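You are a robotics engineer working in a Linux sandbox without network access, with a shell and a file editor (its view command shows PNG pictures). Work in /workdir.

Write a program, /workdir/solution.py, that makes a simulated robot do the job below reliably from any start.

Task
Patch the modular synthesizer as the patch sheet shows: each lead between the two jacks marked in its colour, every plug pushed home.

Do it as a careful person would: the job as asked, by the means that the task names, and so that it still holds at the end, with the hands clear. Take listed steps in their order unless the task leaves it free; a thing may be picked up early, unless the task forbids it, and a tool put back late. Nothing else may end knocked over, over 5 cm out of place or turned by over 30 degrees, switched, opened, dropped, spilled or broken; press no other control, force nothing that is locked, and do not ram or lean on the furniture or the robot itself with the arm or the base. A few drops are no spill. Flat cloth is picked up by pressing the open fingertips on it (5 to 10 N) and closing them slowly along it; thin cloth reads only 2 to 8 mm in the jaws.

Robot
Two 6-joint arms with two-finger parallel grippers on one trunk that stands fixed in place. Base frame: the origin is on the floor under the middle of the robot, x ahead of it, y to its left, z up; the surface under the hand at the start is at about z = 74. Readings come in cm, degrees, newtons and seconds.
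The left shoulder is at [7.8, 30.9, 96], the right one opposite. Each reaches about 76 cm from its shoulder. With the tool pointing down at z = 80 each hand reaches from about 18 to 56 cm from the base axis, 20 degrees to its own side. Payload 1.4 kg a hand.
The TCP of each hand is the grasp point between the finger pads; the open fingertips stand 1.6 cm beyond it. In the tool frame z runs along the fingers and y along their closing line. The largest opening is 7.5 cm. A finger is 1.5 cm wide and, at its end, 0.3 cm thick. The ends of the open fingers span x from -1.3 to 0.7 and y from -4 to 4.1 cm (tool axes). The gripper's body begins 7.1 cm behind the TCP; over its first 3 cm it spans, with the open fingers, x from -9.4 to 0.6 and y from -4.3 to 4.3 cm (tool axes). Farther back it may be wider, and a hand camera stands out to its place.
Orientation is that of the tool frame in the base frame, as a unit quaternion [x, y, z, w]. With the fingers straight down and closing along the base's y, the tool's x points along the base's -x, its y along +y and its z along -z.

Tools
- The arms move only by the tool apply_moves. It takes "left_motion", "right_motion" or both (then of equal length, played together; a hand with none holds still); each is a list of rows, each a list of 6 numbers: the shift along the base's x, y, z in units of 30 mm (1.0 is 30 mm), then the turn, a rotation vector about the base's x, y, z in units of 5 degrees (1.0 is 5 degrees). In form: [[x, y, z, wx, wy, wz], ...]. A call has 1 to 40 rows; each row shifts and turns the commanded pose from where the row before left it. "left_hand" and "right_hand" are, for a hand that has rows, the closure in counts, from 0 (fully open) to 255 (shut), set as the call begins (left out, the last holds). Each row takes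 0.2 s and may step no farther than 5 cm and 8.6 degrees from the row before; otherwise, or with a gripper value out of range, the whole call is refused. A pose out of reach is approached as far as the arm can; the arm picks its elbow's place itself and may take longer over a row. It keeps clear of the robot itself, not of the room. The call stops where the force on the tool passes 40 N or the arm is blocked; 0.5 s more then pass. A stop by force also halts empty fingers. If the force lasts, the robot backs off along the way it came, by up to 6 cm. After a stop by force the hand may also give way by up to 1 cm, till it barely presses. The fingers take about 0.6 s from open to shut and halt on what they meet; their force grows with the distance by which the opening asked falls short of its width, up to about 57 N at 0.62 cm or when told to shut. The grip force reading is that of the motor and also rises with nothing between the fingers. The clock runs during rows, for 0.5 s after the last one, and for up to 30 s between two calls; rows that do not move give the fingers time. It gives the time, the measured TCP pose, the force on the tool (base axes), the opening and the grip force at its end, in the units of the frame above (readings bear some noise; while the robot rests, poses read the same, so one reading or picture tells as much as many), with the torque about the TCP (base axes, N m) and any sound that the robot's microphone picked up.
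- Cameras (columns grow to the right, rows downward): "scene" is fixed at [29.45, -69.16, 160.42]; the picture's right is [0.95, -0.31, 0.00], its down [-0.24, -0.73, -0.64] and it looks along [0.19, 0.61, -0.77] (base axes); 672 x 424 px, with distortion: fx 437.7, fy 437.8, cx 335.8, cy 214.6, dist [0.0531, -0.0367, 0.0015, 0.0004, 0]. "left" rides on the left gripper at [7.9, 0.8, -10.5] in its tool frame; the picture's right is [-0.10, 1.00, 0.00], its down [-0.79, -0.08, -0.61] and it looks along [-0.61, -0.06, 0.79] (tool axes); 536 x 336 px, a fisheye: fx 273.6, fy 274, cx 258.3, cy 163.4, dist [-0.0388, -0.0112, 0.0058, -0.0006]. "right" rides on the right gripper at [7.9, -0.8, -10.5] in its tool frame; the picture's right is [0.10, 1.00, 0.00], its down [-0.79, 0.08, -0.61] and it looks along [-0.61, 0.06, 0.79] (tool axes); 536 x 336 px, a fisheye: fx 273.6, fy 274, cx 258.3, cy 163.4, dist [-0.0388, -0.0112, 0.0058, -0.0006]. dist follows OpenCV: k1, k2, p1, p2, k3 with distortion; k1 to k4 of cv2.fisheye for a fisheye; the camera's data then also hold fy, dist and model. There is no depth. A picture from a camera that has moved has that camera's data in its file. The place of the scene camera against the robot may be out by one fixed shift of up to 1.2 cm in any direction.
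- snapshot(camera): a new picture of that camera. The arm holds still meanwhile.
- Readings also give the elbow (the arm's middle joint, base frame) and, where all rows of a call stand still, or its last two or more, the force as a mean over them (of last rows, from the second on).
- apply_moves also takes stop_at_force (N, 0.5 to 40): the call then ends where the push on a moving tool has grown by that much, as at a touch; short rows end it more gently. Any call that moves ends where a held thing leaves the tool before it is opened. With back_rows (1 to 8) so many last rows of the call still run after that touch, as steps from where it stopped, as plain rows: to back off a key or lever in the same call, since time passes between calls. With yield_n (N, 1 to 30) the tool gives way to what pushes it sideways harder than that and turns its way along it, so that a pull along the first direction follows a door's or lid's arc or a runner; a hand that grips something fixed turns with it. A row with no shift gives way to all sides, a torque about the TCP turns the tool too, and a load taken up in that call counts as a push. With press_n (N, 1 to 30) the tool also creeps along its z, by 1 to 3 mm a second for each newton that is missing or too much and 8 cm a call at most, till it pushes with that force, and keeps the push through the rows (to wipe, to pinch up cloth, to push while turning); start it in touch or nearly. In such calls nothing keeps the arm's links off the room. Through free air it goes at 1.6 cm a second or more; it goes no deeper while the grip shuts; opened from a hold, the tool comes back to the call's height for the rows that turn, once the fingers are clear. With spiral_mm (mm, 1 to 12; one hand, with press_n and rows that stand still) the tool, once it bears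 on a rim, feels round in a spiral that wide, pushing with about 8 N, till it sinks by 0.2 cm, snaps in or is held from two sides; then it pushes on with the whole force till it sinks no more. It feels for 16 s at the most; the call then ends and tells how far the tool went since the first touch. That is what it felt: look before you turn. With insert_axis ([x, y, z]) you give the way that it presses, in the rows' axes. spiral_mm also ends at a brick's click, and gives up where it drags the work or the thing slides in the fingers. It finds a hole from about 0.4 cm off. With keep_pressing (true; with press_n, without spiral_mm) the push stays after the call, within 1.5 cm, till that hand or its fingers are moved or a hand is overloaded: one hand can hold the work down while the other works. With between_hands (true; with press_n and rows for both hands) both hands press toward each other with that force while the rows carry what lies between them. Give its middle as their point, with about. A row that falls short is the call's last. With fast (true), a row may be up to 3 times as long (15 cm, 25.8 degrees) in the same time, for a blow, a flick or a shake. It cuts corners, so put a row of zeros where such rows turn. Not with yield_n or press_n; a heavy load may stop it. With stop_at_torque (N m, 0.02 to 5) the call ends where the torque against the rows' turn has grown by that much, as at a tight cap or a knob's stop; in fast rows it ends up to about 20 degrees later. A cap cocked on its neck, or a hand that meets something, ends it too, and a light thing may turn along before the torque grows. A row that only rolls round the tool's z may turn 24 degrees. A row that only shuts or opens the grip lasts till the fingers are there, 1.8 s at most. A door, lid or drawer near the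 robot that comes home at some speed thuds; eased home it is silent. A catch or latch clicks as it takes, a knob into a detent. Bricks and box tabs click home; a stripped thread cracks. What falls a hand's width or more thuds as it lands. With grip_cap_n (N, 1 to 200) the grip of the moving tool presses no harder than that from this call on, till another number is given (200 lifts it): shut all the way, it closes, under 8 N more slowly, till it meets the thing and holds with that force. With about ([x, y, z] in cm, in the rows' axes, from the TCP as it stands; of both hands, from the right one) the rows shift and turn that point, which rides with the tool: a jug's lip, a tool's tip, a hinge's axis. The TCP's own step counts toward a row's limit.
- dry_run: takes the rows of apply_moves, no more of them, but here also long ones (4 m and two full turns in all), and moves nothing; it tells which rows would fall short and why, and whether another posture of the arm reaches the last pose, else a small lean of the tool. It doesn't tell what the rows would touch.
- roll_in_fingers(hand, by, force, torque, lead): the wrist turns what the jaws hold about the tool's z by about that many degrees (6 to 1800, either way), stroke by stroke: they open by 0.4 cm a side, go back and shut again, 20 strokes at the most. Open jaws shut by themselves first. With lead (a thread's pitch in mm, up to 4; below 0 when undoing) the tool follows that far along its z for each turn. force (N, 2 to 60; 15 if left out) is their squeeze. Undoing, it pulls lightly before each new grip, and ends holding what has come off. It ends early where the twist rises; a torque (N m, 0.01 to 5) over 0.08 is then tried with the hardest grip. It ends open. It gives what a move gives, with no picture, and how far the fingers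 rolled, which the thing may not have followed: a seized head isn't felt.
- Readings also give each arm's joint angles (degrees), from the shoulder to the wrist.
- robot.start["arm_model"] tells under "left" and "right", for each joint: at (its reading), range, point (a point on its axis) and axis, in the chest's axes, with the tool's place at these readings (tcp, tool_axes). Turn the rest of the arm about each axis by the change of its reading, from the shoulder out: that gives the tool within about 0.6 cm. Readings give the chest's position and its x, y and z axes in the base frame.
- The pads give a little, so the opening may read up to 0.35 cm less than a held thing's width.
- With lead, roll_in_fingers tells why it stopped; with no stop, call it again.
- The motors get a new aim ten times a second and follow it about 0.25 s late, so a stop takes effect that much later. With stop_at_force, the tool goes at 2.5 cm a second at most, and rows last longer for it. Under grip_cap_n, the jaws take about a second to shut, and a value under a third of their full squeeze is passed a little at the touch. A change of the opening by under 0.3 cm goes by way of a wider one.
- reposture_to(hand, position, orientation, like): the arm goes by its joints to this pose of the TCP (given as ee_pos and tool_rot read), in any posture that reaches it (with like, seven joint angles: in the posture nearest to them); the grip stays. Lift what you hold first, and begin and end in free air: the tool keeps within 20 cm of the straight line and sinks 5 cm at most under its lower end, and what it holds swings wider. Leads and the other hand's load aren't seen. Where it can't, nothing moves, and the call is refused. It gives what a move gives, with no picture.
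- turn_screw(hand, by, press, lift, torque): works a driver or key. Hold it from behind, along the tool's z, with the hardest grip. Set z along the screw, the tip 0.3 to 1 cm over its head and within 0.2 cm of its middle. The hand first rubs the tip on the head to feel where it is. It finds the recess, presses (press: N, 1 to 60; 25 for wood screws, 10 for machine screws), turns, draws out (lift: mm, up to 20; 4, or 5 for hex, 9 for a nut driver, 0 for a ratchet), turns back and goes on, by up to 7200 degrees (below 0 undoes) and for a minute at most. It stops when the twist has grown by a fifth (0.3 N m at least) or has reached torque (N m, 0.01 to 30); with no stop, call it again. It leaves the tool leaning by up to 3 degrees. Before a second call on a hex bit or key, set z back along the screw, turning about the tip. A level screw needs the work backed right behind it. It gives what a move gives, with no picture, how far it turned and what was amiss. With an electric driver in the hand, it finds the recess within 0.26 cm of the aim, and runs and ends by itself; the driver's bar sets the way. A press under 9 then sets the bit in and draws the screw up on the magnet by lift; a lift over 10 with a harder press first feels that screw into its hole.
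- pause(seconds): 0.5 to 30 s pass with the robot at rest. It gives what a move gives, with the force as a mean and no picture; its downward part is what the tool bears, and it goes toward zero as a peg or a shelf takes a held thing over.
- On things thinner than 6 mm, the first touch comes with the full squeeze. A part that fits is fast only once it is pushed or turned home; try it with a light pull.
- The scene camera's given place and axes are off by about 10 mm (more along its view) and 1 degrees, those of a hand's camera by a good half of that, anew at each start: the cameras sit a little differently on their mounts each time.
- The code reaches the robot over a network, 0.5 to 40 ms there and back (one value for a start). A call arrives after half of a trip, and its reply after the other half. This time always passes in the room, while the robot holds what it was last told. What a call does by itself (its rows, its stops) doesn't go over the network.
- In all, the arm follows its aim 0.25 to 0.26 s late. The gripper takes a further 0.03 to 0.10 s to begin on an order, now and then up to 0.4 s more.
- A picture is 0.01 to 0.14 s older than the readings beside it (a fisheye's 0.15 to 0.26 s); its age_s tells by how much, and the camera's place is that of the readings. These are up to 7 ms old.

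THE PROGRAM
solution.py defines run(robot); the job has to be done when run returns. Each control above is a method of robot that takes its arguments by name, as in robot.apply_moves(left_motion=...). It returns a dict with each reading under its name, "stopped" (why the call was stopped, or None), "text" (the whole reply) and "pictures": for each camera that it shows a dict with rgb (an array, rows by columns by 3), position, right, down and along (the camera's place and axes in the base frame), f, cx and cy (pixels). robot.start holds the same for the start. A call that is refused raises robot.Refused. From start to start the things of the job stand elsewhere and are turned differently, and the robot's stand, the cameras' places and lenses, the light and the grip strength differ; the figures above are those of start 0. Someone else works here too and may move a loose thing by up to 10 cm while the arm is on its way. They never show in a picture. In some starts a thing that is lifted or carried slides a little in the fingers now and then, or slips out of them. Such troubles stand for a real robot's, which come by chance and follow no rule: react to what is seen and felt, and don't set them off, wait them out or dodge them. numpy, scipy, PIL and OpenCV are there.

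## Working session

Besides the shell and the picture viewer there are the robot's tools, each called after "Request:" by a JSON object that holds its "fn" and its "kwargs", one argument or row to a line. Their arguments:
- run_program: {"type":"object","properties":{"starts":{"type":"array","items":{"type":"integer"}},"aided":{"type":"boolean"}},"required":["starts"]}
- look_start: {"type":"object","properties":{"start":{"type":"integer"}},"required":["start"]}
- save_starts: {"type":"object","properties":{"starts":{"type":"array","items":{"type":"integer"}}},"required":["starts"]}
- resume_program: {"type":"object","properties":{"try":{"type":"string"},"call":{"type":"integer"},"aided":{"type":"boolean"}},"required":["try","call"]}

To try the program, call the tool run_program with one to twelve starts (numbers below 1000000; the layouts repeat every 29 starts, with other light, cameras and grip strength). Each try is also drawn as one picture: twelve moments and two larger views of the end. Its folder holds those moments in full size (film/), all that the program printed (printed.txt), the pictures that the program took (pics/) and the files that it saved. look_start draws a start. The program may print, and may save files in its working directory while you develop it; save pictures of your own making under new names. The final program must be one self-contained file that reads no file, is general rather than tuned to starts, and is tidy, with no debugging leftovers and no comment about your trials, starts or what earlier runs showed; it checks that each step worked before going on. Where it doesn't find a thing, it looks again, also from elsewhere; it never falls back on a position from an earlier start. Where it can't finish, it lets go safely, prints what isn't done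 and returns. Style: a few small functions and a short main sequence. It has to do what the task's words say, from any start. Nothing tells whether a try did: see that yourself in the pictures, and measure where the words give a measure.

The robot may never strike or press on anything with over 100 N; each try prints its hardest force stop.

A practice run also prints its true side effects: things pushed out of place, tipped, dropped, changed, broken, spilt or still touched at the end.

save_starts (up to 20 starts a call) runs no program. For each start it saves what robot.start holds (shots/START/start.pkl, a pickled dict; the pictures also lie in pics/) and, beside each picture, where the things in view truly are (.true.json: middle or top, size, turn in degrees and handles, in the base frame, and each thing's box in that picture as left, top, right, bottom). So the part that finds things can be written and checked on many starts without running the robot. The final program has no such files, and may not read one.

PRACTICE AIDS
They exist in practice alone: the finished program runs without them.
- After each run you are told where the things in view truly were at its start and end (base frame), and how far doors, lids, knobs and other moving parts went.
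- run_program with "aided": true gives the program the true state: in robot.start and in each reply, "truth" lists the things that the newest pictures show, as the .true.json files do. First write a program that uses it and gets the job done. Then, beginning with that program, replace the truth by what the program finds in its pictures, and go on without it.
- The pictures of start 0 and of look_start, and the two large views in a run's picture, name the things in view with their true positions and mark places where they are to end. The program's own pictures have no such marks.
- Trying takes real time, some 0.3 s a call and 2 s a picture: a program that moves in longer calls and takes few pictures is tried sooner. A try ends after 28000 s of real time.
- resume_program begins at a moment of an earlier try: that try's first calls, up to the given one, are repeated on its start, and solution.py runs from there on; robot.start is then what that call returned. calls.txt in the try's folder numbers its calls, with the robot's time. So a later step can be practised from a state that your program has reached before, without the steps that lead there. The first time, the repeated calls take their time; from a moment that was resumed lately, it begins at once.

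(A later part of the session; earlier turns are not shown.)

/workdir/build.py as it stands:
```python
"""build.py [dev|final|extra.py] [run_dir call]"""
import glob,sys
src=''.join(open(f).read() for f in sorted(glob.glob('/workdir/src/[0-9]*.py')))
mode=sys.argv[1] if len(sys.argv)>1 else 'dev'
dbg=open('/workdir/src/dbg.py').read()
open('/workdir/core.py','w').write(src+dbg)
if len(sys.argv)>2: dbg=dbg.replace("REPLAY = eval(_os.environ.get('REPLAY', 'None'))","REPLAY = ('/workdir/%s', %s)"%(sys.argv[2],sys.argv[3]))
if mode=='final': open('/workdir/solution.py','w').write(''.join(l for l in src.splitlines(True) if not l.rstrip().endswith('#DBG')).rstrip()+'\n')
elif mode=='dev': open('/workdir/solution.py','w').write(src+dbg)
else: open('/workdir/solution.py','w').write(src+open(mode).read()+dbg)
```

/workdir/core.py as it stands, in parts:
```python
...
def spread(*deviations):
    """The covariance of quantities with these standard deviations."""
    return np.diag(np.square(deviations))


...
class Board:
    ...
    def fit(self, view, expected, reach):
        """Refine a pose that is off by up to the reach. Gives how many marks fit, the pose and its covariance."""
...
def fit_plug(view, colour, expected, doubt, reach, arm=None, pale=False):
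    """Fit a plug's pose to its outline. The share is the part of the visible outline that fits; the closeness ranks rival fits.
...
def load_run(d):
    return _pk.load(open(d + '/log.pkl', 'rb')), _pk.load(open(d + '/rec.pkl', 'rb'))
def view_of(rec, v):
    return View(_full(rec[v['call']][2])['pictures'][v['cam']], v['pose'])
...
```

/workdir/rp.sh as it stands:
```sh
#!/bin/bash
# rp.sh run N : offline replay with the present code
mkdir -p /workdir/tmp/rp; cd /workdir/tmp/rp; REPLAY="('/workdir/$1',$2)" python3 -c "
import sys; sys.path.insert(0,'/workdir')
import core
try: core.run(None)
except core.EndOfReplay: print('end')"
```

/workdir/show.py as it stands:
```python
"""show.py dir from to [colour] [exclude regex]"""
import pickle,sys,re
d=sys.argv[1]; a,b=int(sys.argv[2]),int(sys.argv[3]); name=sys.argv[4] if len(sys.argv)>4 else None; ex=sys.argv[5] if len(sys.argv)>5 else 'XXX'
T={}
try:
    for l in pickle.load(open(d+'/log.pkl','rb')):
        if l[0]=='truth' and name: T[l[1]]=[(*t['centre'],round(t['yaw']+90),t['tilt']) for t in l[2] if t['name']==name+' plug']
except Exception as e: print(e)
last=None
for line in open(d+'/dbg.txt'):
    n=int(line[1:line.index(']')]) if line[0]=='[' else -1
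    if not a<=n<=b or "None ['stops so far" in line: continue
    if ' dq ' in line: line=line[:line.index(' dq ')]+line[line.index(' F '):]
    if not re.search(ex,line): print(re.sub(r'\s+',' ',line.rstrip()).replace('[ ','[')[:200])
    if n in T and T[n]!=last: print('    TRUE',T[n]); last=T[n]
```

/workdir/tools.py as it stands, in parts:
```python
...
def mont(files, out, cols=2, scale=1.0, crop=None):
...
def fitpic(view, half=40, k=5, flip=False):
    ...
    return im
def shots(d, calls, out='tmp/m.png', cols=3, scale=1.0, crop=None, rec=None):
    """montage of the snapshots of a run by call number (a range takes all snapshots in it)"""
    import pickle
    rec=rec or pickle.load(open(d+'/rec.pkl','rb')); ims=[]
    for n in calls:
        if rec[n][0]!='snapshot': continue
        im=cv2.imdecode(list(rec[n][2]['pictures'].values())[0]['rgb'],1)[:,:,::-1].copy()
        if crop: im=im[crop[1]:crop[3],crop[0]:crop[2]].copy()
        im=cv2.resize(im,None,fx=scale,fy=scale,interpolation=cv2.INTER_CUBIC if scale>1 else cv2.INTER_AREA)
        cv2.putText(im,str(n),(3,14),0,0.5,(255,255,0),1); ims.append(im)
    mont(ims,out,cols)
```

```bash
cd /workdir && python3 show.py runs/032_start210 320 366 blue 'errors|spot|trim|marks|move|seen|final' | cut -c1-200; cat > t79.py <<'E'
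"""t79.py run colour calls: refit logged 'plug' views and draw them"""
from core import *
import core,sys
from tools import *
core.dbg=lambda *a,**k:None
d='runs/'+sys.argv[1]; log,rec=load_run(d); ims=[]
for n in map(int,sys.argv[2:]):
    l=[x for x in log if x[0]=='plug' and x[1]==n][0][2]; v=view_of(rec,l['v'])
    f=fit_plug(v,l['colour'],l['plug'],spread(.3,.3,.3,.5,2,2),.3); print(n,f.share,f.closeness,v.fit[4:])
    im=fitpic(v,50,4); cv2.putText(im,str(n),(3,14),0,.5,(255,255,0)); ims.append(im)
mont(ims,'tmp/m.png',4)
E
python3 t79.py 032_start210 326 344 363 365 230 232 260 288 290 896 898 925
```

```text
    TRUE [(50.2, -2.5, 75.6, 4, 90), (49.8, -4.0, 75.6, 1, 90)]
[321] lookout blue right 0
[324] lookout blue left 1
[324] plan [0.34 -23.46 75.6 ] 3.94 [(299, 'left', 9, 0, (0, 0)), (169, 'left', 13, -25, (0, 0)), (203, 'right', 13, 55, (0, 0))]
[326] plug 0.51 [47.64 -3.13 75.57] [0. 0.57 -0. ] 4.62
[326] TROUBLE the blue plug is not where it was
[336] lookout blue right 0
[338] lookout blue right 0
[341] lookout blue left 1
[341] plan [0.22 -23.46 75.6 ] 5.87 [(349, 'left', 9, 0, (0, 0)), (219, 'left', 13, -25, (0, 0)), (203, 'right', 13, 55, (0, 0))]
[344] plug 0.39 [47.48 -3.09 75.5 ] [-0.01 0.7 0. ] 4.29
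[344] TROUBLE the blue plug is not where it was
[356] lookout blue right 0
[358] lookout blue right 0
[361] lookout blue left 1
[361] plan [0.22 -23.5 75.6 ] 3.94 [(299, 'left', 9, 0, (0, 0)), (169, 'left', 13, -25, (0, 0)), (253, 'right', 13, 55, (0, 0))]
[363] plug 0.61 [47.54 -3.3 75.77] [0.01 -0.73 0. ] 3.47
[363] flanks 0.00 0.78
[365] plug 0.52 [47.64 -3.15 75.61] [0.01 -0.79 0. ] 3.52
[365] TROUBLE the blue plug is not where it was
326 0.6645833013214121 0.4999337238468857 (np.float32(0.32168916), np.float64(-0.13048533081403002))
344 0.6396739900603515 0.5067434300665221 (np.float32(0.26533574), np.float64(-0.196173004720572))
363 0.6054115566075584 0.5168227921826679 (np.float32(0.30354726), np.float64(0.04060470643163868))
365 0.5249380263172694 0.46889244746037223 (np.float32(0.47201252), np.float64(0.11887656832300908))
230 0.5386104733664839 0.465970595247407 (np.float32(0.6462421), np.float64(-0.3640552922001273))
232 0.5879832004281065 0.41492284612676894 (np.float32(0.50175196), np.float64(-0.3774851497835082))
260 0.5563721189577996 0.4469363203871644 (np.float32(0.6518427), np.float64(-0.3807546971969614))
288 0.6178475727987011 0.5308624853072705 (np.float32(0.6614536), np.float64(-0.2954295928655049))
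290 0.592337529555828 0.5103260315026663 (np.float32(0.5329326), np.float64(0.28366924959651874))
896 0.7098775300527754 0.6061654185007929 (np.float32(0.5370968), np.float64(0.7925799932463337))
898 0.47164864931613304 0.38686908807670345 (np.float32(0.46756342), np.float64(0.6201029817461702))
925 0.8271723760746617 0.6834960457602033 (np.float32(0.5348058), np.float64(0.008150186674459799))
```

View /workdir/tmp/m.png

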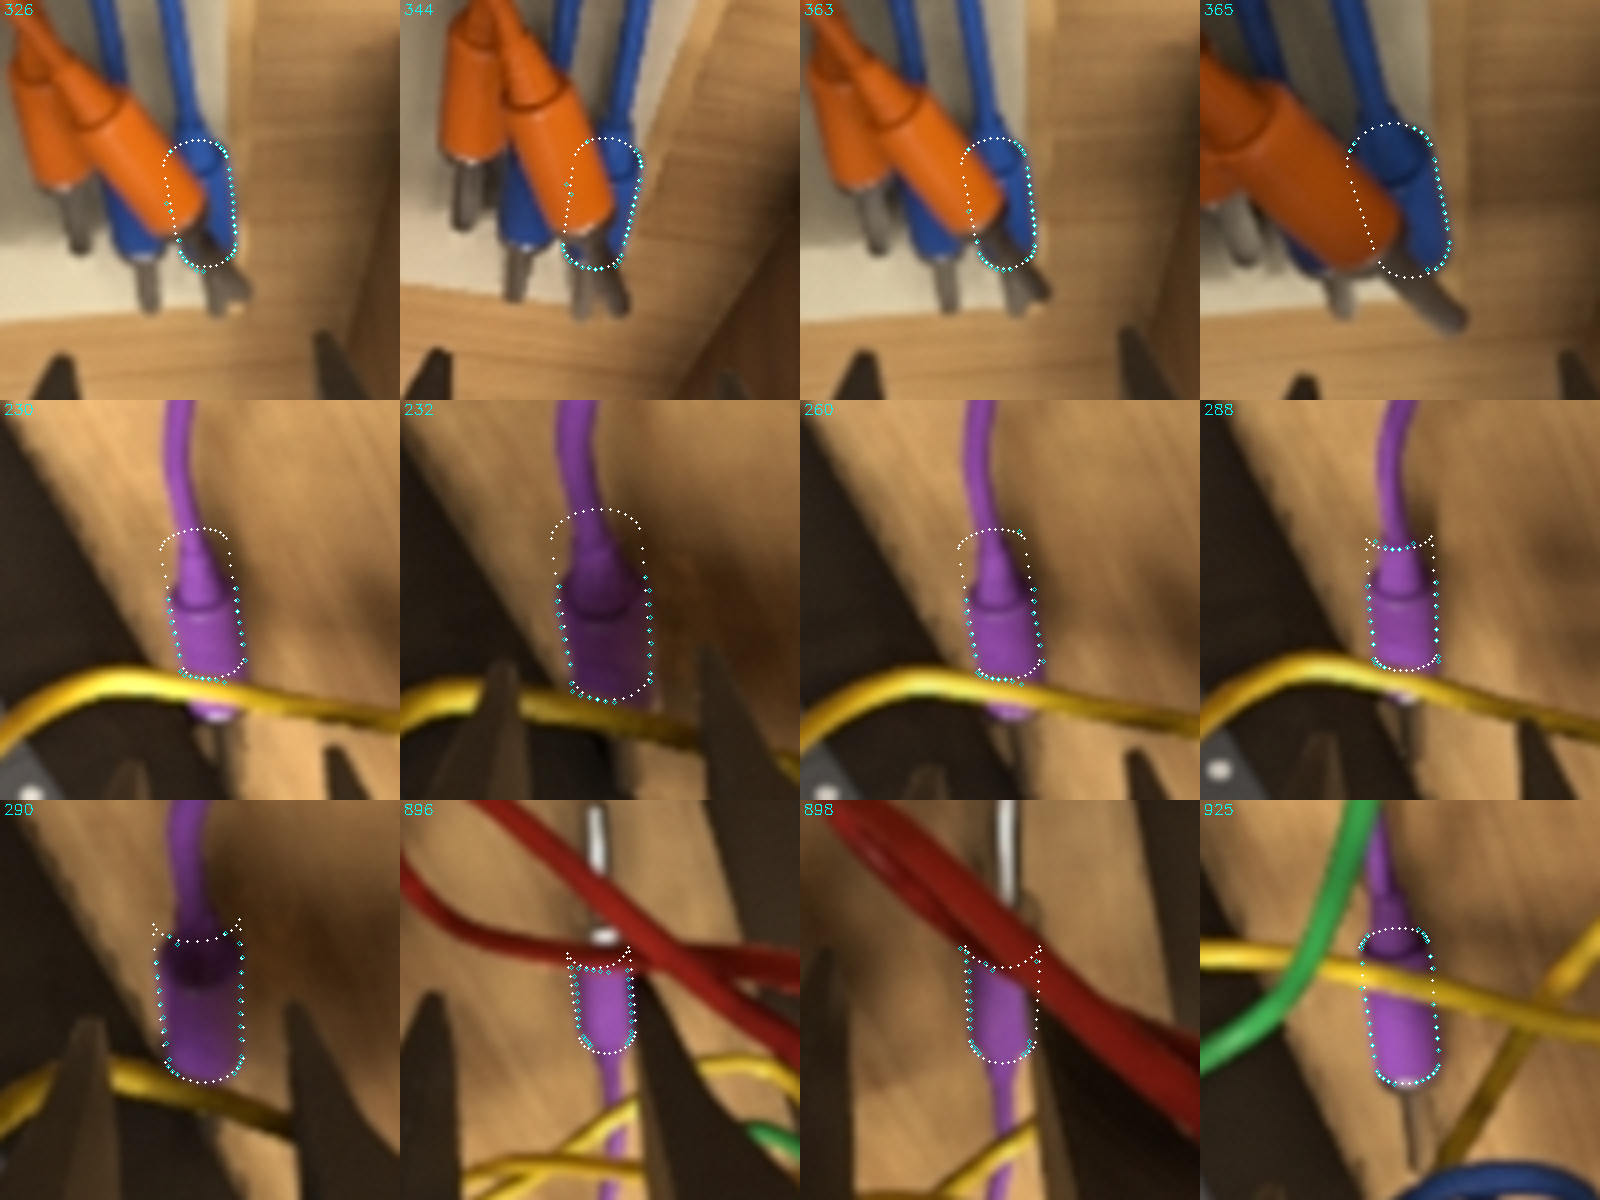

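```bash
cd /workdir
cp -r src src_033; python3 build.py dev && ./rp.sh runs/032_start41 60; tail -5 tmp/rp/dbg.txt | cut -c1-200
```

```text
real time 26 s, cpu 26 s
end
[58]   trim [ 0.08 -0.  ] [-0.64  0.42]
[59]   move left 4 [44.93 19.34 84.43] err [-0.39 -0.1   0.74] [0.05 0.28 0.  ] dq [-0.4   3.89 -3.11 -0.75  0.01 -0.41] qerr [ 0.2  -1.09  0.31  1.05 -0.01  0.21] F [-11.    0.7   2.3] w 1.25
[60]   marks 24
[60]   errors left [-1.52 -0.09  0.87 -3.85  0.82 -1.54 -1.61 -0.38  0.6 ] miss [-0.06  0.07  0.02  0.01  0.06 -0.18] chi 0.52
[60] held 0.95 True 1.25 [0.67 0.02 0.93] [48.92  0.04] tip [ 0.94 -0.04  0.02]
```

Request:
{"fn": "run_program", "kwargs": {
  "starts": [239,268,258,257,234,242,249,259,252,238,235,240],
  "aided": true
}}

```text
start 239: the program ran to its end; ended at 806 s after 415 calls; force stops 0; side effects: none; picture: runs/033_start239/film.png
truly, at the start (base frame, cm): red patch lead middle [36.5, 54.0, 75.2]; red plug middle [51.1, 56.1, 75.6], turned -90.0 degrees; red plug middle [51.1, 51.9, 75.6], turned -90.0 degrees; blue patch lead middle [35.6, -5.6, 75.2]; blue plug middle [50.2, -3.6, 75.6], turned -90.0 degrees; blue plug middle [50.2, -7.8, 75.6], turned -90.0 degrees; yellow patch lead middle [36.5, 45.6, 75.2]; yellow plug middle [51.1, 47.7, 75.6], turned -90.0 degrees; yellow plug middle [51.1, 43.5, 75.6], turned -90.0 degrees; green patch lead middle [36.5, 62.4, 75.2]; green plug middle [51.1, 64.5, 75.6], turned -90.0 degrees; green plug middle [51.1, 60.3, 75.6], turned -90.0 degrees; purple patch lead middle [35.5, -22.4, 75.2]; purple plug middle [50.1, -20.4, 75.6], turned -90.0 degrees; purple plug middle [50.1, -24.6, 75.6], turned -90.0 degrees; orange patch lead middle [35.5, -14.0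, 75.2]
truly, at the end (base frame, cm): red patch lead middle [40.3, 33.7, 89.1]; red plug middle [51.9, 30.8, 83.4], turned -40.0 degrees; red plug middle [52.1, 36.6, 83.4], turned -92.0 degrees; blue patch lead middle [41.8, 23.8, 88.9]; blue plug middle [51.2, 13.4, 83.4], turned -83.0 degrees; blue plug middle [52.0, 33.6, 83.4], turned -134.0 degrees; yellow patch lead middle [36.3, 24.0, 85.7]; yellow plug middle [47.6, 19.3, 80.7], turned -57.0 degrees; yellow plug middle [48.0, 28.0, 80.7], turned -92.0 degrees; green patch lead middle [39.6, 20.9, 89.1]; green plug middle [51.4, 19.2, 83.4], turned -50.0 degrees; green plug middle [51.5, 22.1, 83.4], turned -90.0 degrees; purple patch lead middle [35.9, 12.6, 84.6]; purple plug middle [47.2, 7.7, 80.7], turned -124.0 degrees; purple plug middle [47.5, 16.4, 80.7], turned -127.0 degrees; orange patch lead middle [39.2, 7.7, 88.2]
Every lead is patched and home.
real time 1033 s, cpu 109 s

start 268: the program ran to its end; ended at 753 s after 383 calls; force stops 0; side effects: none; picture: runs/033_start268/film.png
truly, at the start (base frame, cm): red patch lead middle [36.5, 54.0, 75.2]; red plug middle [51.1, 56.1, 75.6], turned -90.0 degrees; red plug middle [51.1, 51.9, 75.6], turned -90.0 degrees; blue patch lead middle [35.6, -5.6, 75.2]; blue plug middle [50.2, -3.6, 75.6], turned -90.0 degrees; blue plug middle [50.2, -7.8, 75.6], turned -90.0 degrees; yellow patch lead middle [36.5, 45.6, 75.2]; yellow plug middle [51.1, 47.7, 75.6], turned -90.0 degrees; yellow plug middle [51.1, 43.5, 75.6], turned -90.0 degrees; green patch lead middle [36.5, 62.4, 75.2]; green plug middle [51.1, 64.5, 75.6], turned -90.0 degrees; green plug middle [51.1, 60.3, 75.6], turned -90.0 degrees; purple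 patch lead middle [35.5, -22.4, 75.2]; purple plug middle [50.1, -20.4, 75.6], turned -90.0 degrees; purple plug middle [50.1, -24.6, 75.6], turned -90.0 degrees; orange patch lead middle [35.5, -14.0, 75.2]
truly, at the end (base frame, cm): red patch lead middle [40.3, 33.6, 89.3]; red plug middle [51.8, 30.8, 83.4], turned -46.0 degrees; red plug middle [52.0, 36.6, 83.4], turned -85.0 degrees; blue patch lead middle [41.8, 23.8, 89.1]; blue plug middle [51.2, 13.4, 83.4], turned -83.0 degrees; blue plug middle [52.0, 33.7, 83.4], turned -135.0 degrees; yellow patch lead middle [36.3, 23.9, 86.3]; yellow plug middle [47.6, 19.4, 80.7], turned -51.0 degrees; yellow plug middle [48.0, 28.0, 80.7], turned -89.0 degrees; green patch lead middle [39.6, 21.0, 89.0]; green plug middle [51.4, 19.2, 83.4], turned -83.0 degrees; green plug middle [51.5, 22.1, 83.4], turned -89.0 degrees; purple patch lead middle [35.9, 12.7, 84.8]; purple plug middle [47.2, 7.8, 80.7], turned -125.0 degrees; purple plug middle [47.5, 16.4, 80.7], turned -126.0 degrees; orange patch lead middle [39.3, 8.5, 87.6]
Every lead is patched and home.
real time 994 s, cpu 105 s

start 258: the program ran to its end; ended at 743 s after 398 calls; force stops 0; side effects: none; picture: runs/033_start258/film.png
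truly, at the start (base frame, cm): red patch lead middle [36.5, 44.0, 75.2]; red plug middle [51.1, 46.1, 75.6], turned -90.0 degrees; red plug middle [51.1, 41.9, 75.6], turned -90.0 degrees; blue patch lead middle [36.0, -17.1, 75.2]; blue plug middle [50.5, -14.4, 75.6], turned -87.0 degrees; blue plug middle [50.7, -18.6, 75.6], turned -87.0 degrees; yellow patch lead middle [36.5, 35.6, 75.2]; yellow plug middle [51.1, 37.7, 75.6], turned -90.0 degrees; yellow plug middle [51.1, 33.5, 75.6], turned -90.0 degrees; green patch lead middle [36.5, 52.4, 75.2]; green plug middle [51.1, 54.5, 75.6], turned -90.0 degrees; green plug middle [51.1, 50.3, 75.6], turned -90.0 degrees; purple patch lead middle [36.8, -33.9, 75.2]; purple plug middle [51.2, -31.2, 75.6], turned -87.0 degrees; purple plug middle [51.4, -35.4, 75.6], turned -87.0 degrees; orange patch lead middle [36.4, -25.5, 75.2]
truly, at the end (base frame, cm): red patch lead middle [38.5, 23.1, 88.7]; red plug middle [50.1, 20.0, 83.4], turned -58.0 degrees; red plug middle [50.3, 25.8, 83.4], turned -84.0 degrees; blue patch lead middle [40.0, 13.2, 87.8]; blue plug middle [49.4, 2.6, 83.4], turned -124.0 degrees; blue plug middle [50.2, 22.9, 83.4], turned -135.0 degrees; yellow patch lead middle [34.6, 13.6, 85.8]; yellow plug middle [45.8, 8.6, 80.7], turned -93.0 degrees; yellow plug middle [46.2, 17.2, 80.7], turned -93.0 degrees; green patch lead middle [38.2, 12.3, 87.8]; green plug middle [49.6, 8.4, 83.4], turned -119.0 degrees; green plug middle [49.7, 11.3, 83.4], turned -66.0 degrees; purple patch lead middle [34.1, 2.3, 85.6]; purple plug middle [45.4, -3.0, 80.7], turned -109.0 degrees; purple plug middle [45.7, 5.6, 80.7], turned -164.0 degrees; orange patch lead middle [37.5, -1.9, 87.2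]
Every lead is patched and home.
real time 1027 s, cpu 113 s

start 257: the program ran to its end; ended at 860 s after 436 calls; force stops 0; side effects: none; picture: runs/033_start257/film.png
truly, at the start (base frame, cm): red patch lead middle [36.5, 44.0, 75.2]; red plug middle [51.1, 46.1, 75.6], turned -90.0 degrees; red plug middle [51.1, 41.9, 75.6], turned -90.0 degrees; blue patch lead middle [36.5, -15.6, 75.2]; blue plug middle [51.1, -13.5, 75.6], turned -90.0 degrees; blue plug middle [51.1, -17.7, 75.6], turned -90.0 degrees; yellow patch lead middle [36.5, 35.6, 75.2]; yellow plug middle [51.1, 37.7, 75.6], turned -90.0 degrees; yellow plug middle [51.1, 33.5, 75.6], turned -90.0 degrees; green patch lead middle [36.5, 52.4, 75.2]; green plug middle [51.1, 54.5, 75.6], turned -90.0 degrees; green plug middle [51.1, 50.3, 75.6], turned -90.0 degrees; purple patch lead middle [36.5, -32.4, 75.2]; purple plug middle [51.1, -30.3, 75.6], turned -90.0 degrees; purple plug middle [51.1, -34.5, 75.6], turned -90.0 degrees; orange patch lead middle [36.5, -24.0, 75.2]
truly, at the end (base frame, cm): red patch lead middle [38.9, 20.7, 87.9]; red plug middle [50.9, 19.7, 83.4], turned -5.0 degrees; red plug middle [50.2, 25.4, 83.4], turned -74.0 degrees; blue patch lead middle [42.1, 10.9, 87.6]; blue plug middle [53.2, 2.5, 83.4], turned -131.0 degrees; blue plug middle [50.5, 22.5, 83.4], turned -116.0 degrees; yellow patch lead middle [36.8, 10.5, 83.8]; yellow plug middle [48.7, 7.7, 80.7], turned -57.0 degrees; yellow plug middle [47.5, 16.3, 80.7], turned -73.0 degrees; green patch lead middle [40.4, 9.5, 88.0]; green plug middle [52.4, 8.2, 83.4], turned -75.0 degrees; green plug middle [52.0, 11.1, 83.4], turned -55.0 degrees; purple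 patch lead middle [40.4, 5.0, 85.0]; purple plug middle [50.2, -3.8, 80.7], turned -117.0 degrees; purple plug middle [49.1, 4.8, 80.8], turned -141.0 degrees; orange patch lead middle [42.3, -3.6, 87.3]
Every lead is patched and home.
real time 1176 s, cpu 130 s

start 234: the program ran to its end; ended at 977 s after 485 calls; force stops 0; side effects: none; picture: runs/033_start234/film.png
truly, at the start (base frame, cm): red patch lead middle [28.2, 48.4, 75.2]; red plug middle [42.7, 51.1, 75.6], turned -88.0 degrees; red plug middle [42.9, 46.9, 75.6], turned -88.0 degrees; blue patch lead middle [26.8, -12.9, 75.2]; blue plug middle [41.1, -9.3, 75.6], turned -84.0 degrees; blue plug middle [41.5, -13.5, 75.6], turned -84.0 degrees; yellow patch lead middle [28.5, 40.0, 75.2]; yellow plug middle [43.0, 42.7, 75.6], turned -88.0 degrees; yellow plug middle [43.2, 38.5, 75.6], turned -88.0 degrees; green patch lead middle [27.9, 56.8, 75.2]; green plug middle [42.4, 59.5, 75.6], turned -88.0 degrees; green plug middle [42.6, 55.3, 75.6], turned -88.0 degrees; purple patch lead middle [28.4, -29.6, 75.2]; purple plug middle [42.8, -26.1, 75.6], turned -84.0 degrees; purple plug middle [43.2, -30.2, 75.6], turned -84.0 degrees; orange patch lead middle [27.6, -21.3, 75.2]
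truly, at the end (base frame, cm): red patch lead middle [22.7, 27.0, 89.3]; red plug middle [34.1, 24.7, 83.4], turned 62.0 degrees; red plug middle [34.4, 30.4, 83.4], turned -92.0 degrees; blue patch lead middle [24.0, 18.0, 88.8]; blue plug middle [33.3, 7.3, 83.4], turned -98.0 degrees; blue plug middle [34.3, 27.5, 83.4], turned 144.0 degrees; yellow patch lead middle [18.9, 18.0, 87.3]; yellow plug middle [29.8, 13.3, 80.7], turned 79.0 degrees; yellow plug middle [30.2, 21.9, 80.7], turned -87.0 degrees; green patch lead middle [22.4, 17.5, 89.5]; green plug middle [33.6, 13.1, 83.4], turned 28.0 degrees; green plug middle [33.7, 16.0, 83.4], turned -86.0 degrees; purple patch lead middle [18.5, 6.6, 88.0]; purple plug middle [29.3, 1.7, 80.7], turned -101.0 degrees; purple plug middle [29.7, 10.3, 80.7], turned 55.0 degrees; orange patch lead middle [21.5, 2.7, 88.9]
Every lead is patched and home.
real time 1303 s, cpu 105 s

start 242: the program ran to its end; ended at 739 s after 392 calls; force stops 0; side effects: none; picture: runs/033_start242/film.png
truly, at the start (base frame, cm): red patch lead middle [40.2, 28.0, 75.2]; red plug middle [54.8, 30.4, 75.6], turned -89.0 degrees; red plug middle [54.9, 26.2, 75.6], turned -89.0 degrees; blue patch lead middle [43.3, -31.8, 75.2]; blue plug middle [57.8, -29.2, 75.6], turned -88.0 degrees; blue plug middle [58.0, -33.4, 75.6], turned -88.0 degrees; yellow patch lead middle [40.4, 19.6, 75.2]; yellow plug middle [54.9, 22.0, 75.6], turned -89.0 degrees; yellow plug middle [55.0, 17.8, 75.6], turned -89.0 degrees; green patch lead middle [40.0, 36.4, 75.2]; green plug middle [54.6, 38.8, 75.6], turned -89.0 degrees; green plug middle [54.7, 34.6, 75.6], turned -89.0 degrees; purple patch lead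 middle [44.0, -48.6, 75.2]; purple plug middle [58.5, -46.0, 75.6], turned -88.0 degrees; purple plug middle [58.6, -50.2, 75.6], turned -88.0 degrees; orange patch lead middle [43.6, -40.2, 75.2]
truly, at the end (base frame, cm): red patch lead middle [39.1, 6.2, 87.9]; red plug middle [50.8, 4.5, 83.4], turned 0.0 degrees; red plug middle [50.6, 10.2, 83.4], turned -68.0 degrees; blue patch lead middle [41.4, -3.2, 87.9]; blue plug middle [51.4, -12.9, 83.4], turned -118.0 degrees; blue plug middle [50.7, 7.3, 83.4], turned -111.0 degrees; yellow patch lead middle [35.8, -3.4, 85.7]; yellow plug middle [47.4, -7.3, 80.7], turned -56.0 degrees; yellow plug middle [47.1, 1.4, 80.7], turned -70.0 degrees; green patch lead middle [39.3, -5.9, 87.5]; green plug middle [51.2, -7.1, 83.4], turned -51.0 degrees; green plug middle [51.1, -4.2, 83.4], turned -46.0 degrees; purple patch lead middle [36.1, -14.7, 85.8]; purple plug middle [47.8, -18.9, 80.7], turned -101.0 degrees; purple plug middle [47.5, -10.2, 80.7], turned -142.0 degrees; orange patch lead middle [39.9, -18.7, 87.6]
Every lead is patched and home.
real time 989 s, cpu 113 s

start 249: the program ran to its end; ended at 774 s after 407 calls; force stops 0; side effects: none; picture: runs/033_start249/film.png
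truly, at the start (base frame, cm): red patch lead middle [37.7, 48.8, 75.2]; red plug middle [52.3, 51.0, 75.6], turned -89.0 degrees; red plug middle [52.3, 46.9, 75.6], turned -89.0 degrees; blue patch lead middle [34.6, -10.8, 75.2]; blue plug middle [49.2, -8.5, 75.6], turned -89.0 degrees; blue plug middle [49.3, -12.7, 75.6], turned -89.0 degrees; yellow patch lead middle [37.8, 40.4, 75.2]; yellow plug middle [52.4, 42.6, 75.6], turned -89.0 degrees; yellow plug middle [52.4, 38.4, 75.6], turned -89.0 degrees; green patch lead middle [37.6, 57.2, 75.2]; green plug middle [52.2, 59.4, 75.6], turned -89.0 degrees; green plug middle [52.3, 55.3, 75.6], turned -89.0 degrees; purple patch lead middle [34.9, -27.6, 75.2]; purple plug middle [49.4, -25.3, 75.6], turned -89.0 degrees; purple plug middle [49.5, -29.5, 75.6], turned -89.0 degrees; orange patch lead middle [34.7, -19.2, 75.2]
truly, at the end (base frame, cm): red patch lead middle [38.8, 25.8, 88.4]; red plug middle [50.7, 24.7, 83.4], turned -17.0 degrees; red plug middle [50.1, 30.4, 83.4], turned -75.0 degrees; blue patch lead middle [41.6, 16.3, 88.4]; blue plug middle [52.5, 7.4, 83.4], turned -70.0 degrees; blue plug middle [50.4, 27.5, 83.4], turned -98.0 degrees; yellow patch lead middle [36.2, 16.0, 85.9]; yellow plug middle [48.1, 12.8, 80.7], turned -75.0 degrees; yellow plug middle [47.2, 21.4, 80.7], turned -82.0 degrees; green patch lead middle [39.9, 12.9, 88.4]; green plug middle [51.9, 13.1, 83.4], turned -38.0 degrees; green plug middle [51.6, 16.0, 83.4], turned -65.0 degrees; purple patch lead middle [38.5, 5.2, 82.0]; purple plug middle [48.4, 9.8, 80.7], turned -143.0 degrees; purple plug middle [49.3, 1.2, 80.7], turned -110.0 degrees; orange patch lead middle [41.4, 1.3, 87.4]
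Every lead is patched and home.
real time 1001 s, cpu 115 s

start 259: the program ran to its end; ended at 991 s after 488 calls; force stops 0; side effects: none; picture: runs/033_start259/film.png
truly, at the start (base frame, cm): red patch lead middle [31.5, 59.0, 75.2]; red plug middle [46.1, 61.1, 75.6], turned -90.0 degrees; red plug middle [46.1, 56.9, 75.6], turned -90.0 degrees; blue patch lead middle [30.9, -1.8, 75.2]; blue plug middle [45.5, 0.2, 75.6], turned -90.0 degrees; blue plug middle [45.5, -4.0, 75.6], turned -90.0 degrees; yellow patch lead middle [31.5, 50.6, 75.2]; yellow plug middle [46.1, 52.7, 75.6], turned -90.0 degrees; yellow plug middle [46.1, 48.5, 75.6], turned -90.0 degrees; green patch lead middle [31.5, 67.4, 75.2]; green plug middle [46.1, 69.5, 75.6], turned -90.0 degrees; green plug middle [46.1, 65.3, 75.6], turned -90.0 degrees; purple patch lead middle [30.8, -18.6, 75.2]; purple plug middle [45.4, -16.6, 75.6], turned -90.0 degrees; purple plug middle [45.4, -20.8, 75.6], turned -90.0 degrees; orange patch lead middle [30.8, -10.2, 75.2]
truly, at the end (base frame, cm): red patch lead middle [38.0, 38.7, 90.5]; red plug middle [49.0, 35.3, 83.4], turned -43.0 degrees; red plug middle [49.4, 41.1, 83.4], turned -88.0 degrees; blue patch lead middle [38.7, 30.2, 88.2]; blue plug middle [47.8, 18.0, 83.4], turned -85.0 degrees; blue plug middle [49.2, 38.2, 83.4], turned -133.0 degrees; yellow patch lead middle [33.2, 28.8, 85.2]; yellow plug middle [44.4, 24.0, 80.7], turned -58.0 degrees; yellow plug middle [45.0, 32.7, 80.8], turned -85.0 degrees; green patch lead middle [38.0, 22.5, 88.0]; green plug middle [48.2, 23.8, 83.4], turned 1.0 degrees; green plug middle [48.4, 26.7, 83.4], turned -87.0 degrees; purple patch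 lead middle [32.4, 17.8, 85.6]; purple plug middle [43.6, 12.5, 80.7], turned -101.0 degrees; purple plug middle [44.2, 21.1, 80.7], turned -151.0 degrees; orange patch lead middle [35.6, 12.7, 88.6]
the green plug has slipped out
Every lead is patched and home.
real time 1309 s, cpu 144 s

start 252: the program ran to its end; ended at 735 s after 368 calls; force stops 0; side effects: none; picture: runs/033_start252/film.png
truly, at the start (base frame, cm): red patch lead middle [36.9, 54.0, 75.2]; red plug middle [51.5, 56.1, 75.6], turned -90.0 degrees; red plug middle [51.5, 51.9, 75.6], turned -90.0 degrees; blue patch lead middle [36.5, -5.6, 75.2]; blue plug middle [51.1, -3.5, 75.6], turned -90.0 degrees; blue plug middle [51.1, -7.7, 75.6], turned -90.0 degrees; yellow patch lead middle [36.9, 45.6, 75.2]; yellow plug middle [51.5, 47.7, 75.6], turned -90.0 degrees; yellow plug middle [51.5, 43.5, 75.6], turned -90.0 degrees; green patch lead middle [36.9, 62.4, 75.2]; green plug middle [51.5, 64.5, 75.6], turned -90.0 degrees; green plug middle [51.5, 60.3, 75.6], turned -90.0 degrees; purple patch lead middle [36.5, -22.4, 75.2]; purple plug middle [51.1, -20.3, 75.6], turned -90.0 degrees; purple plug middle [51.1, -24.5, 75.6], turned -90.0 degrees; orange patch lead middle [36.5, -14.0, 75.2]
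truly, at the end (base frame, cm): red patch lead middle [36.9, 30.5, 88.7]; red plug middle [48.8, 29.6, 83.4], turned -18.0 degrees; red plug middle [48.1, 35.3, 83.4], turned -85.0 degrees; blue patch lead middle [40.0, 21.1, 88.1]; blue plug middle [51.0, 12.3, 83.4], turned -73.0 degrees; blue plug middle [48.5, 32.4, 83.4], turned -118.0 degrees; yellow patch lead middle [34.6, 20.4, 85.4]; yellow plug middle [46.5, 17.6, 80.7], turned -49.0 degrees; yellow plug middle [45.5, 26.2, 80.7], turned -77.0 degrees; green patch lead middle [38.1, 18.8, 88.4]; green plug middle [50.3, 18.0, 83.4], turned -61.0 degrees; green plug middle [49.9, 20.9, 83.4], turned -71.0 degrees; purple patch lead middle [36.0, 9.4, 85.6]; purple plug middle [48.0, 6.1, 80.7], turned -113.0 degrees; purple plug middle [46.9, 14.7, 80.7], turned -133.0 degrees; orange patch lead middle [40.1, 5.5, 87.4]
Every lead is patched and home.
real time 1005 s, cpu 108 s

start 238: the program ran to its end; ended at 1017 s after 491 calls; force stops 0; side effects: none; picture: runs/033_start238/film.png
truly, at the start (base frame, cm): red patch lead middle [26.5, 59.0, 75.2]; red plug middle [41.1, 61.1, 75.6], turned -90.0 degrees; red plug middle [41.1, 56.9, 75.6], turned -90.0 degrees; blue patch lead middle [29.6, -1.7, 75.2]; blue plug middle [44.1, 0.6, 75.6], turned -89.0 degrees; blue plug middle [44.2, -3.6, 75.6], turned -89.0 degrees; yellow patch lead middle [26.5, 50.6, 75.2]; yellow plug middle [41.1, 52.7, 75.6], turned -90.0 degrees; yellow plug middle [41.1, 48.5, 75.6], turned -90.0 degrees; green patch lead middle [26.5, 67.4, 75.2]; green plug middle [41.1, 69.5, 75.6], turned -90.0 degrees; green plug middle [41.1, 65.3, 75.6], turned -90.0 degrees; purple patch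 lead middle [29.8, -18.5, 75.2]; purple plug middle [44.4, -16.2, 75.6], turned -89.0 degrees; purple plug middle [44.4, -20.4, 75.6], turned -89.0 degrees; orange patch lead middle [29.7, -10.1, 75.2]
truly, at the end (base frame, cm): red patch lead middle [25.6, 38.1, 88.8]; red plug middle [37.0, 35.4, 83.4], turned 49.0 degrees; red plug middle [37.4, 41.2, 83.4], turned -95.0 degrees; blue patch lead middle [26.7, 28.9, 88.5]; blue plug middle [35.8, 18.1, 83.4], turned -102.0 degrees; blue plug middle [37.2, 38.3, 83.4], turned -151.0 degrees; yellow patch lead middle [21.6, 28.7, 87.3]; yellow plug middle [32.4, 24.1, 80.7], turned 80.0 degrees; yellow plug middle [33.1, 32.7, 80.7], turned -87.0 degrees; green patch lead middle [24.6, 26.2, 89.7]; green plug middle [36.2, 23.8, 83.4], turned 25.0 degrees; green plug middle [36.4, 26.7, 83.4], turned -92.0 degrees; purple patch lead middle [20.8, 17.8, 87.4]; purple plug middle [31.6, 12.5, 80.7], turned -98.0 degrees; purple plug middle [32.2, 21.2, 80.7], turned 73.0 degrees; orange patch lead middle [23.9, 13.9, 88.4]
Every lead is patched and home.
real time 1392 s, cpu 110 s

start 235: the program ran to its end; ended at 955 s after 465 calls; force stops 0; side effects: none; picture: runs/033_start235/film.png
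truly, at the start (base frame, cm): red patch lead middle [26.5, 59.0, 75.2]; red plug middle [41.1, 61.1, 75.6], turned -90.0 degrees; red plug middle [41.1, 56.9, 75.6], turned -90.0 degrees; blue patch lead middle [27.9, -4.2, 75.2]; blue plug middle [41.9, 0.5, 75.6], turned -80.0 degrees; blue plug middle [42.6, -3.7, 75.6], turned -80.0 degrees; yellow patch lead middle [26.5, 50.6, 75.2]; yellow plug middle [41.1, 52.7, 75.6], turned -90.0 degrees; yellow plug middle [41.1, 48.5, 75.6], turned -90.0 degrees; green patch lead middle [26.5, 67.4, 75.2]; green plug middle [41.1, 69.5, 75.6], turned -90.0 degrees; green plug middle [41.1, 65.3, 75.6], turned -90.0 degrees; purple patch lead middle [30.9, -20.7, 75.2]; purple plug middle [44.9, -16.1, 75.6], turned -80.0 degrees; purple plug middle [45.6, -20.2, 75.6], turned -80.0 degrees; orange patch lead middle [29.4, -12.5, 75.2]
truly, at the end (base frame, cm): red patch lead middle [24.6, 36.1, 88.2]; red plug middle [36.4, 35.1, 83.4], turned 58.0 degrees; red plug middle [35.9, 40.8, 83.4], turned -81.0 degrees; blue patch lead middle [27.2, 26.9, 88.7]; blue plug middle [38.0, 17.7, 83.4], turned -93.0 degrees; blue plug middle [36.1, 37.9, 83.4], turned -137.0 degrees; yellow patch lead middle [22.3, 26.1, 87.5]; yellow plug middle [33.7, 23.2, 80.7], turned 102.0 degrees; yellow plug middle [32.9, 31.8, 80.7], turned -87.0 degrees; green patch lead middle [25.6, 24.4, 89.9]; green plug middle [37.5, 23.5, 83.4], turned 12.0 degrees; green plug middle [37.2, 26.4, 83.4], turned -81.0 degrees; purple patch lead middle [23.2, 15.3, 87.3]; purple plug middle [34.8, 11.6, 80.7], turned -104.0 degrees; purple plug middle [34.0, 20.2, 80.7], turned 94.0 degrees; orange patch lead middle [26.9, 11.5, 88.8]
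Every lead is patched and home.
real time 1263 s, cpu 109 s

start 240: the program ran to its end; ended at 767 s after 384 calls; force stops 0; side effects: none; picture: runs/033_start240/film.png
truly, at the start (base frame, cm): red patch lead middle [31.5, 54.0, 75.2]; red plug middle [46.1, 56.1, 75.6], turned -90.0 degrees; red plug middle [46.1, 51.9, 75.6], turned -90.0 degrees; blue patch lead middle [31.1, -5.9, 75.2]; blue plug middle [45.8, -4.3, 75.6], turned -92.0 degrees; blue plug middle [45.6, -8.5, 75.6], turned -92.0 degrees; yellow patch lead middle [31.5, 45.6, 75.2]; yellow plug middle [46.1, 47.7, 75.6], turned -90.0 degrees; yellow plug middle [46.1, 43.5, 75.6], turned -90.0 degrees; green patch lead middle [31.5, 62.4, 75.2]; green plug middle [46.1, 64.5, 75.6], turned -90.0 degrees; green plug middle [46.1, 60.3, 75.6], turned -90.0 degrees; purple patch lead middle [30.6, -22.7, 75.2]; purple plug middle [45.3, -21.1, 75.6], turned -92.0 degrees; purple plug middle [45.1, -25.3, 75.6], turned -92.0 degrees; orange patch lead middle [30.9, -14.3, 75.2]
truly, at the end (base frame, cm): red patch lead middle [32.0, 34.7, 88.2]; red plug middle [43.5, 30.8, 83.4], turned -43.0 degrees; red plug middle [44.0, 36.6, 83.4], turned -98.0 degrees; blue patch lead middle [33.0, 24.4, 88.1]; blue plug middle [41.9, 13.5, 83.5], turned -104.0 degrees; blue plug middle [43.7, 33.7, 83.4], turned -148.0 degrees; yellow patch lead middle [27.6, 24.9, 86.0]; yellow plug middle [38.7, 19.6, 80.8], turned -56.0 degrees; yellow plug middle [39.5, 28.2, 80.7], turned -91.0 degrees; green patch lead middle [30.7, 22.0, 88.7]; green plug middle [42.5, 19.3, 83.4], turned -53.0 degrees; green plug middle [42.7, 22.1, 83.4], turned -96.0 degrees; purple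 patch lead middle [26.8, 13.8, 85.9]; purple plug middle [37.7, 8.0, 80.7], turned -106.0 degrees; purple plug middle [38.5, 16.7, 80.7], turned 118.0 degrees; orange patch lead middle [29.8, 9.2, 87.9]
Every lead is patched and home.
real time 939 s, cpu 101 s
```

```bash
cd /workdir
python3 build.py final && cp solution.py final_033.py && python3 summ.py runs/033_start* | grep -v "^    [a-z]* [0-9]* \(twist \)\?\[[0-9]*\] ([-0-9,h]*) [LR] r[-0-9]* p([-0-9, ]*) a[-0-9.]* z\(0.[7-9]\|1.[0-2]\) p\(4[7-9]\|5[0-2]\) T[0-9] \(d-0.[0-9] \)\?\(d-\?0.[0-3] ~\)\?d[01].[0-9] | \(1[26]N \)\?[0-9]*N$" | cut -c1-400
```

```text
runs/033_start234
    orange 14 [277] (8,-34,h-36) L r0 p(0, 0) a1.0 z1.0 p50 T0 d-0.1 ~~d1.0 | 20N
    green 12 [431] (-0,30,h55) L r0 p(0, -15) a1.4 z0.7 p54 T0 d1.1 | 16N 20N
runs/033_start235
    green 12 [399] (6,28,h5) L r0 p(0, 0) RELAY left margin a1.8 z0.6 p54 T0 d0.1 ~~~d0.0 T0 d1.1 | 20N
runs/033_start238
    yellow 4 [43] (4,28,h29) L r0 p(0, 0) a1.8 z0.9 p51 T8 d-0.0 ~~~d0.8 | | 16N 20N
    blue 9 [214] (2,-29,h-37) L r0 p(0, 0) RELAY left margin a1.8 z0.9 p52 T2 d1.1 | 20N
    green 12 [426] (2,28,h-3) L r0 p(0, 0) RELAY left margin a1.8 z0.6 p55 T0 d0.1 ~~~d0.1 T0 d-0.4 d1.1 | 20N
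runs/033_start239
    blue 13 [141] (0,-24,h-1) L r-25 p(0, 0) a1.1 z0.9 p50 T6 d-0.1 d0.9 | | 16N 20N
    red 8 [212] (-1,31,h-0) L r0 p(0, 0) a0.5 z1.0 p49 T4 d-0.3 d1.0 | | 12N 16N
    orange 15 [279] (1,-33,h-1) L r-30 p(0, 0) a1.1 z0.9 p50 T6 d0.8 | | 16N 20N
runs/033_start240
runs/033_start242
    yellow 2 [15] (5,23,h-2) L r-15 p(0, -8) a0.9 z0.9 p51 T4 d0.8 | | 16N 20N
    purple 6 [85] (6,-41,h-1) R r5 p(0, 0) a0.1 z1.0 p48 T2 d0.1 ~~d1.0 | 24N
    purple 5 [115] (1,-37,h-43) R r15 p(0, 0) a0.4 z0.9 p50 T0 s0.6 d1.4 | 20N
    blue 9 [177] (2,-23,h-31) R r50 p(0, 22) a0.9 z1.0 p51 s0.6 T2 s0.5 d1.1 | 16N 20N
runs/033_start249
    yellow 4 [47] (5,27,h37) L r-10 p(0, 0) a0.5 z1.0 p48 T4 d0.9 | | 16N 20N
    purple 5 [118] (-5,-36,h-60) R r45 p(0, 0) a0.4 z0.6 p54 T0 s0.6 s0.6 d0.4 ~~~d0.1 T0 d-0.3 d0.1 ~~~d1.4 | 16N 20N
    blue 9 [194] (-2,-26,h-41) L r-10 p(0, 8) a1.4 z0.9 p49 T4 d1.0 | | 12N 16N
runs/033_start252
    purple 6 [69] (-3,-39,h-5) R r40 p(0, 0) a0.8 z1.0 p48 T0 d-0.4 d0.1 ~~~d1.2 | 16N 20N
    blue 13 [130] (-1,-23,h-4) L r-20 p(0, 0) a0.7 z1.0 p49 T4 d0.0 ~~d0.9 | 20N
    orange 15 [190] (-2,-31,h-4) R r50 p(0, 0) a0.9 z0.9 p49 T0 d-0.1 ~~d0.9 | 16N 20N
    green 12 [335] (2,28,h57) L r-15 p(0, -15) a1.9 z0.8 p55 T2 d-0.4 d1.0 | 20N
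runs/033_start257
    blue 9 [159] (-5,-27,h-18) L r-20 p(-5, 0) RELAY right margin [174] (-4,-26,h-47) L r-20 p(-10, 15) a0.7 z1.2 p48 T2 d0.9 |
    orange 15 [207] (-4,-31,h-2) R r50 p(0, 0) a1.0 z0.9 p50 T0 d-0.1 ~~d1.0 | 16N 20N
    orange 14 [239] (-2,-36,h-50) R r50 p(0, 0) a0.6 z0.9 p48 T2 d-0.1 ~~~d-0.1 T0 d-0.1 ~~d0.9 | 16N 20N
    green 11 [339] (5,41,h-1) L r-25 p(0, 0) a1.5 z0.9 p51 T6 d-0.0 ~~d0.9 | | 12N 16N
    green 12 [379] (-1,28,h40) L r-30 p(-10, 0) RELAY left margin a1.4 z1.2 p50 T8 d0.0 ~~~d0.1 T8 d0.1 ~~d1.0 | 20N
runs/033_start258
    green 12 [346] (-4,30,h66) L r-30 p(0, -15) a0.2 z1.0 p48 s0.5 T2 s0.6 d0.1 ~~~d0.2 T10 d-0.3 d1.0 | | 16N 20N
runs/033_start259
    purple 6 [88] (1,-42,h-2) L r0 p(0, 0) a1.0 z0.9 p50 T6 d0.9 | | 20N
    purple 5 [129] (-2,-38,h-60) L r0 p(0, 0) a-0.2 z0.8 p54 T0 d1.3 | 20N
   TROUBLE the green plug has slipped out [372] (-11,23,h35) L r0 p(0, 0) RELAY left margin [389] (-11,23,h36) L r0 p(0, 0) RELAY left margin a0.5 z1.1 p48 s0.5 T0 d0.1 d0.3 ~~~d0.2 T0 d-0.1 d0.1 ~~~d0.2 T0 d-0.2 d0.2 ~~~
runs/033_start268
    blue 13 [129] (0,-24,h-2) L r-25 p(0, 0) a1.1 z0.9 p50 T4 d1.1 | | 16N 20N
    green 12 [347] (-5,28,h66) L r-25 p(0, -30) a1.5 z0.5 p54 T4 d-0.2 d0.1 ~d1.2 | 16N 20N
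```

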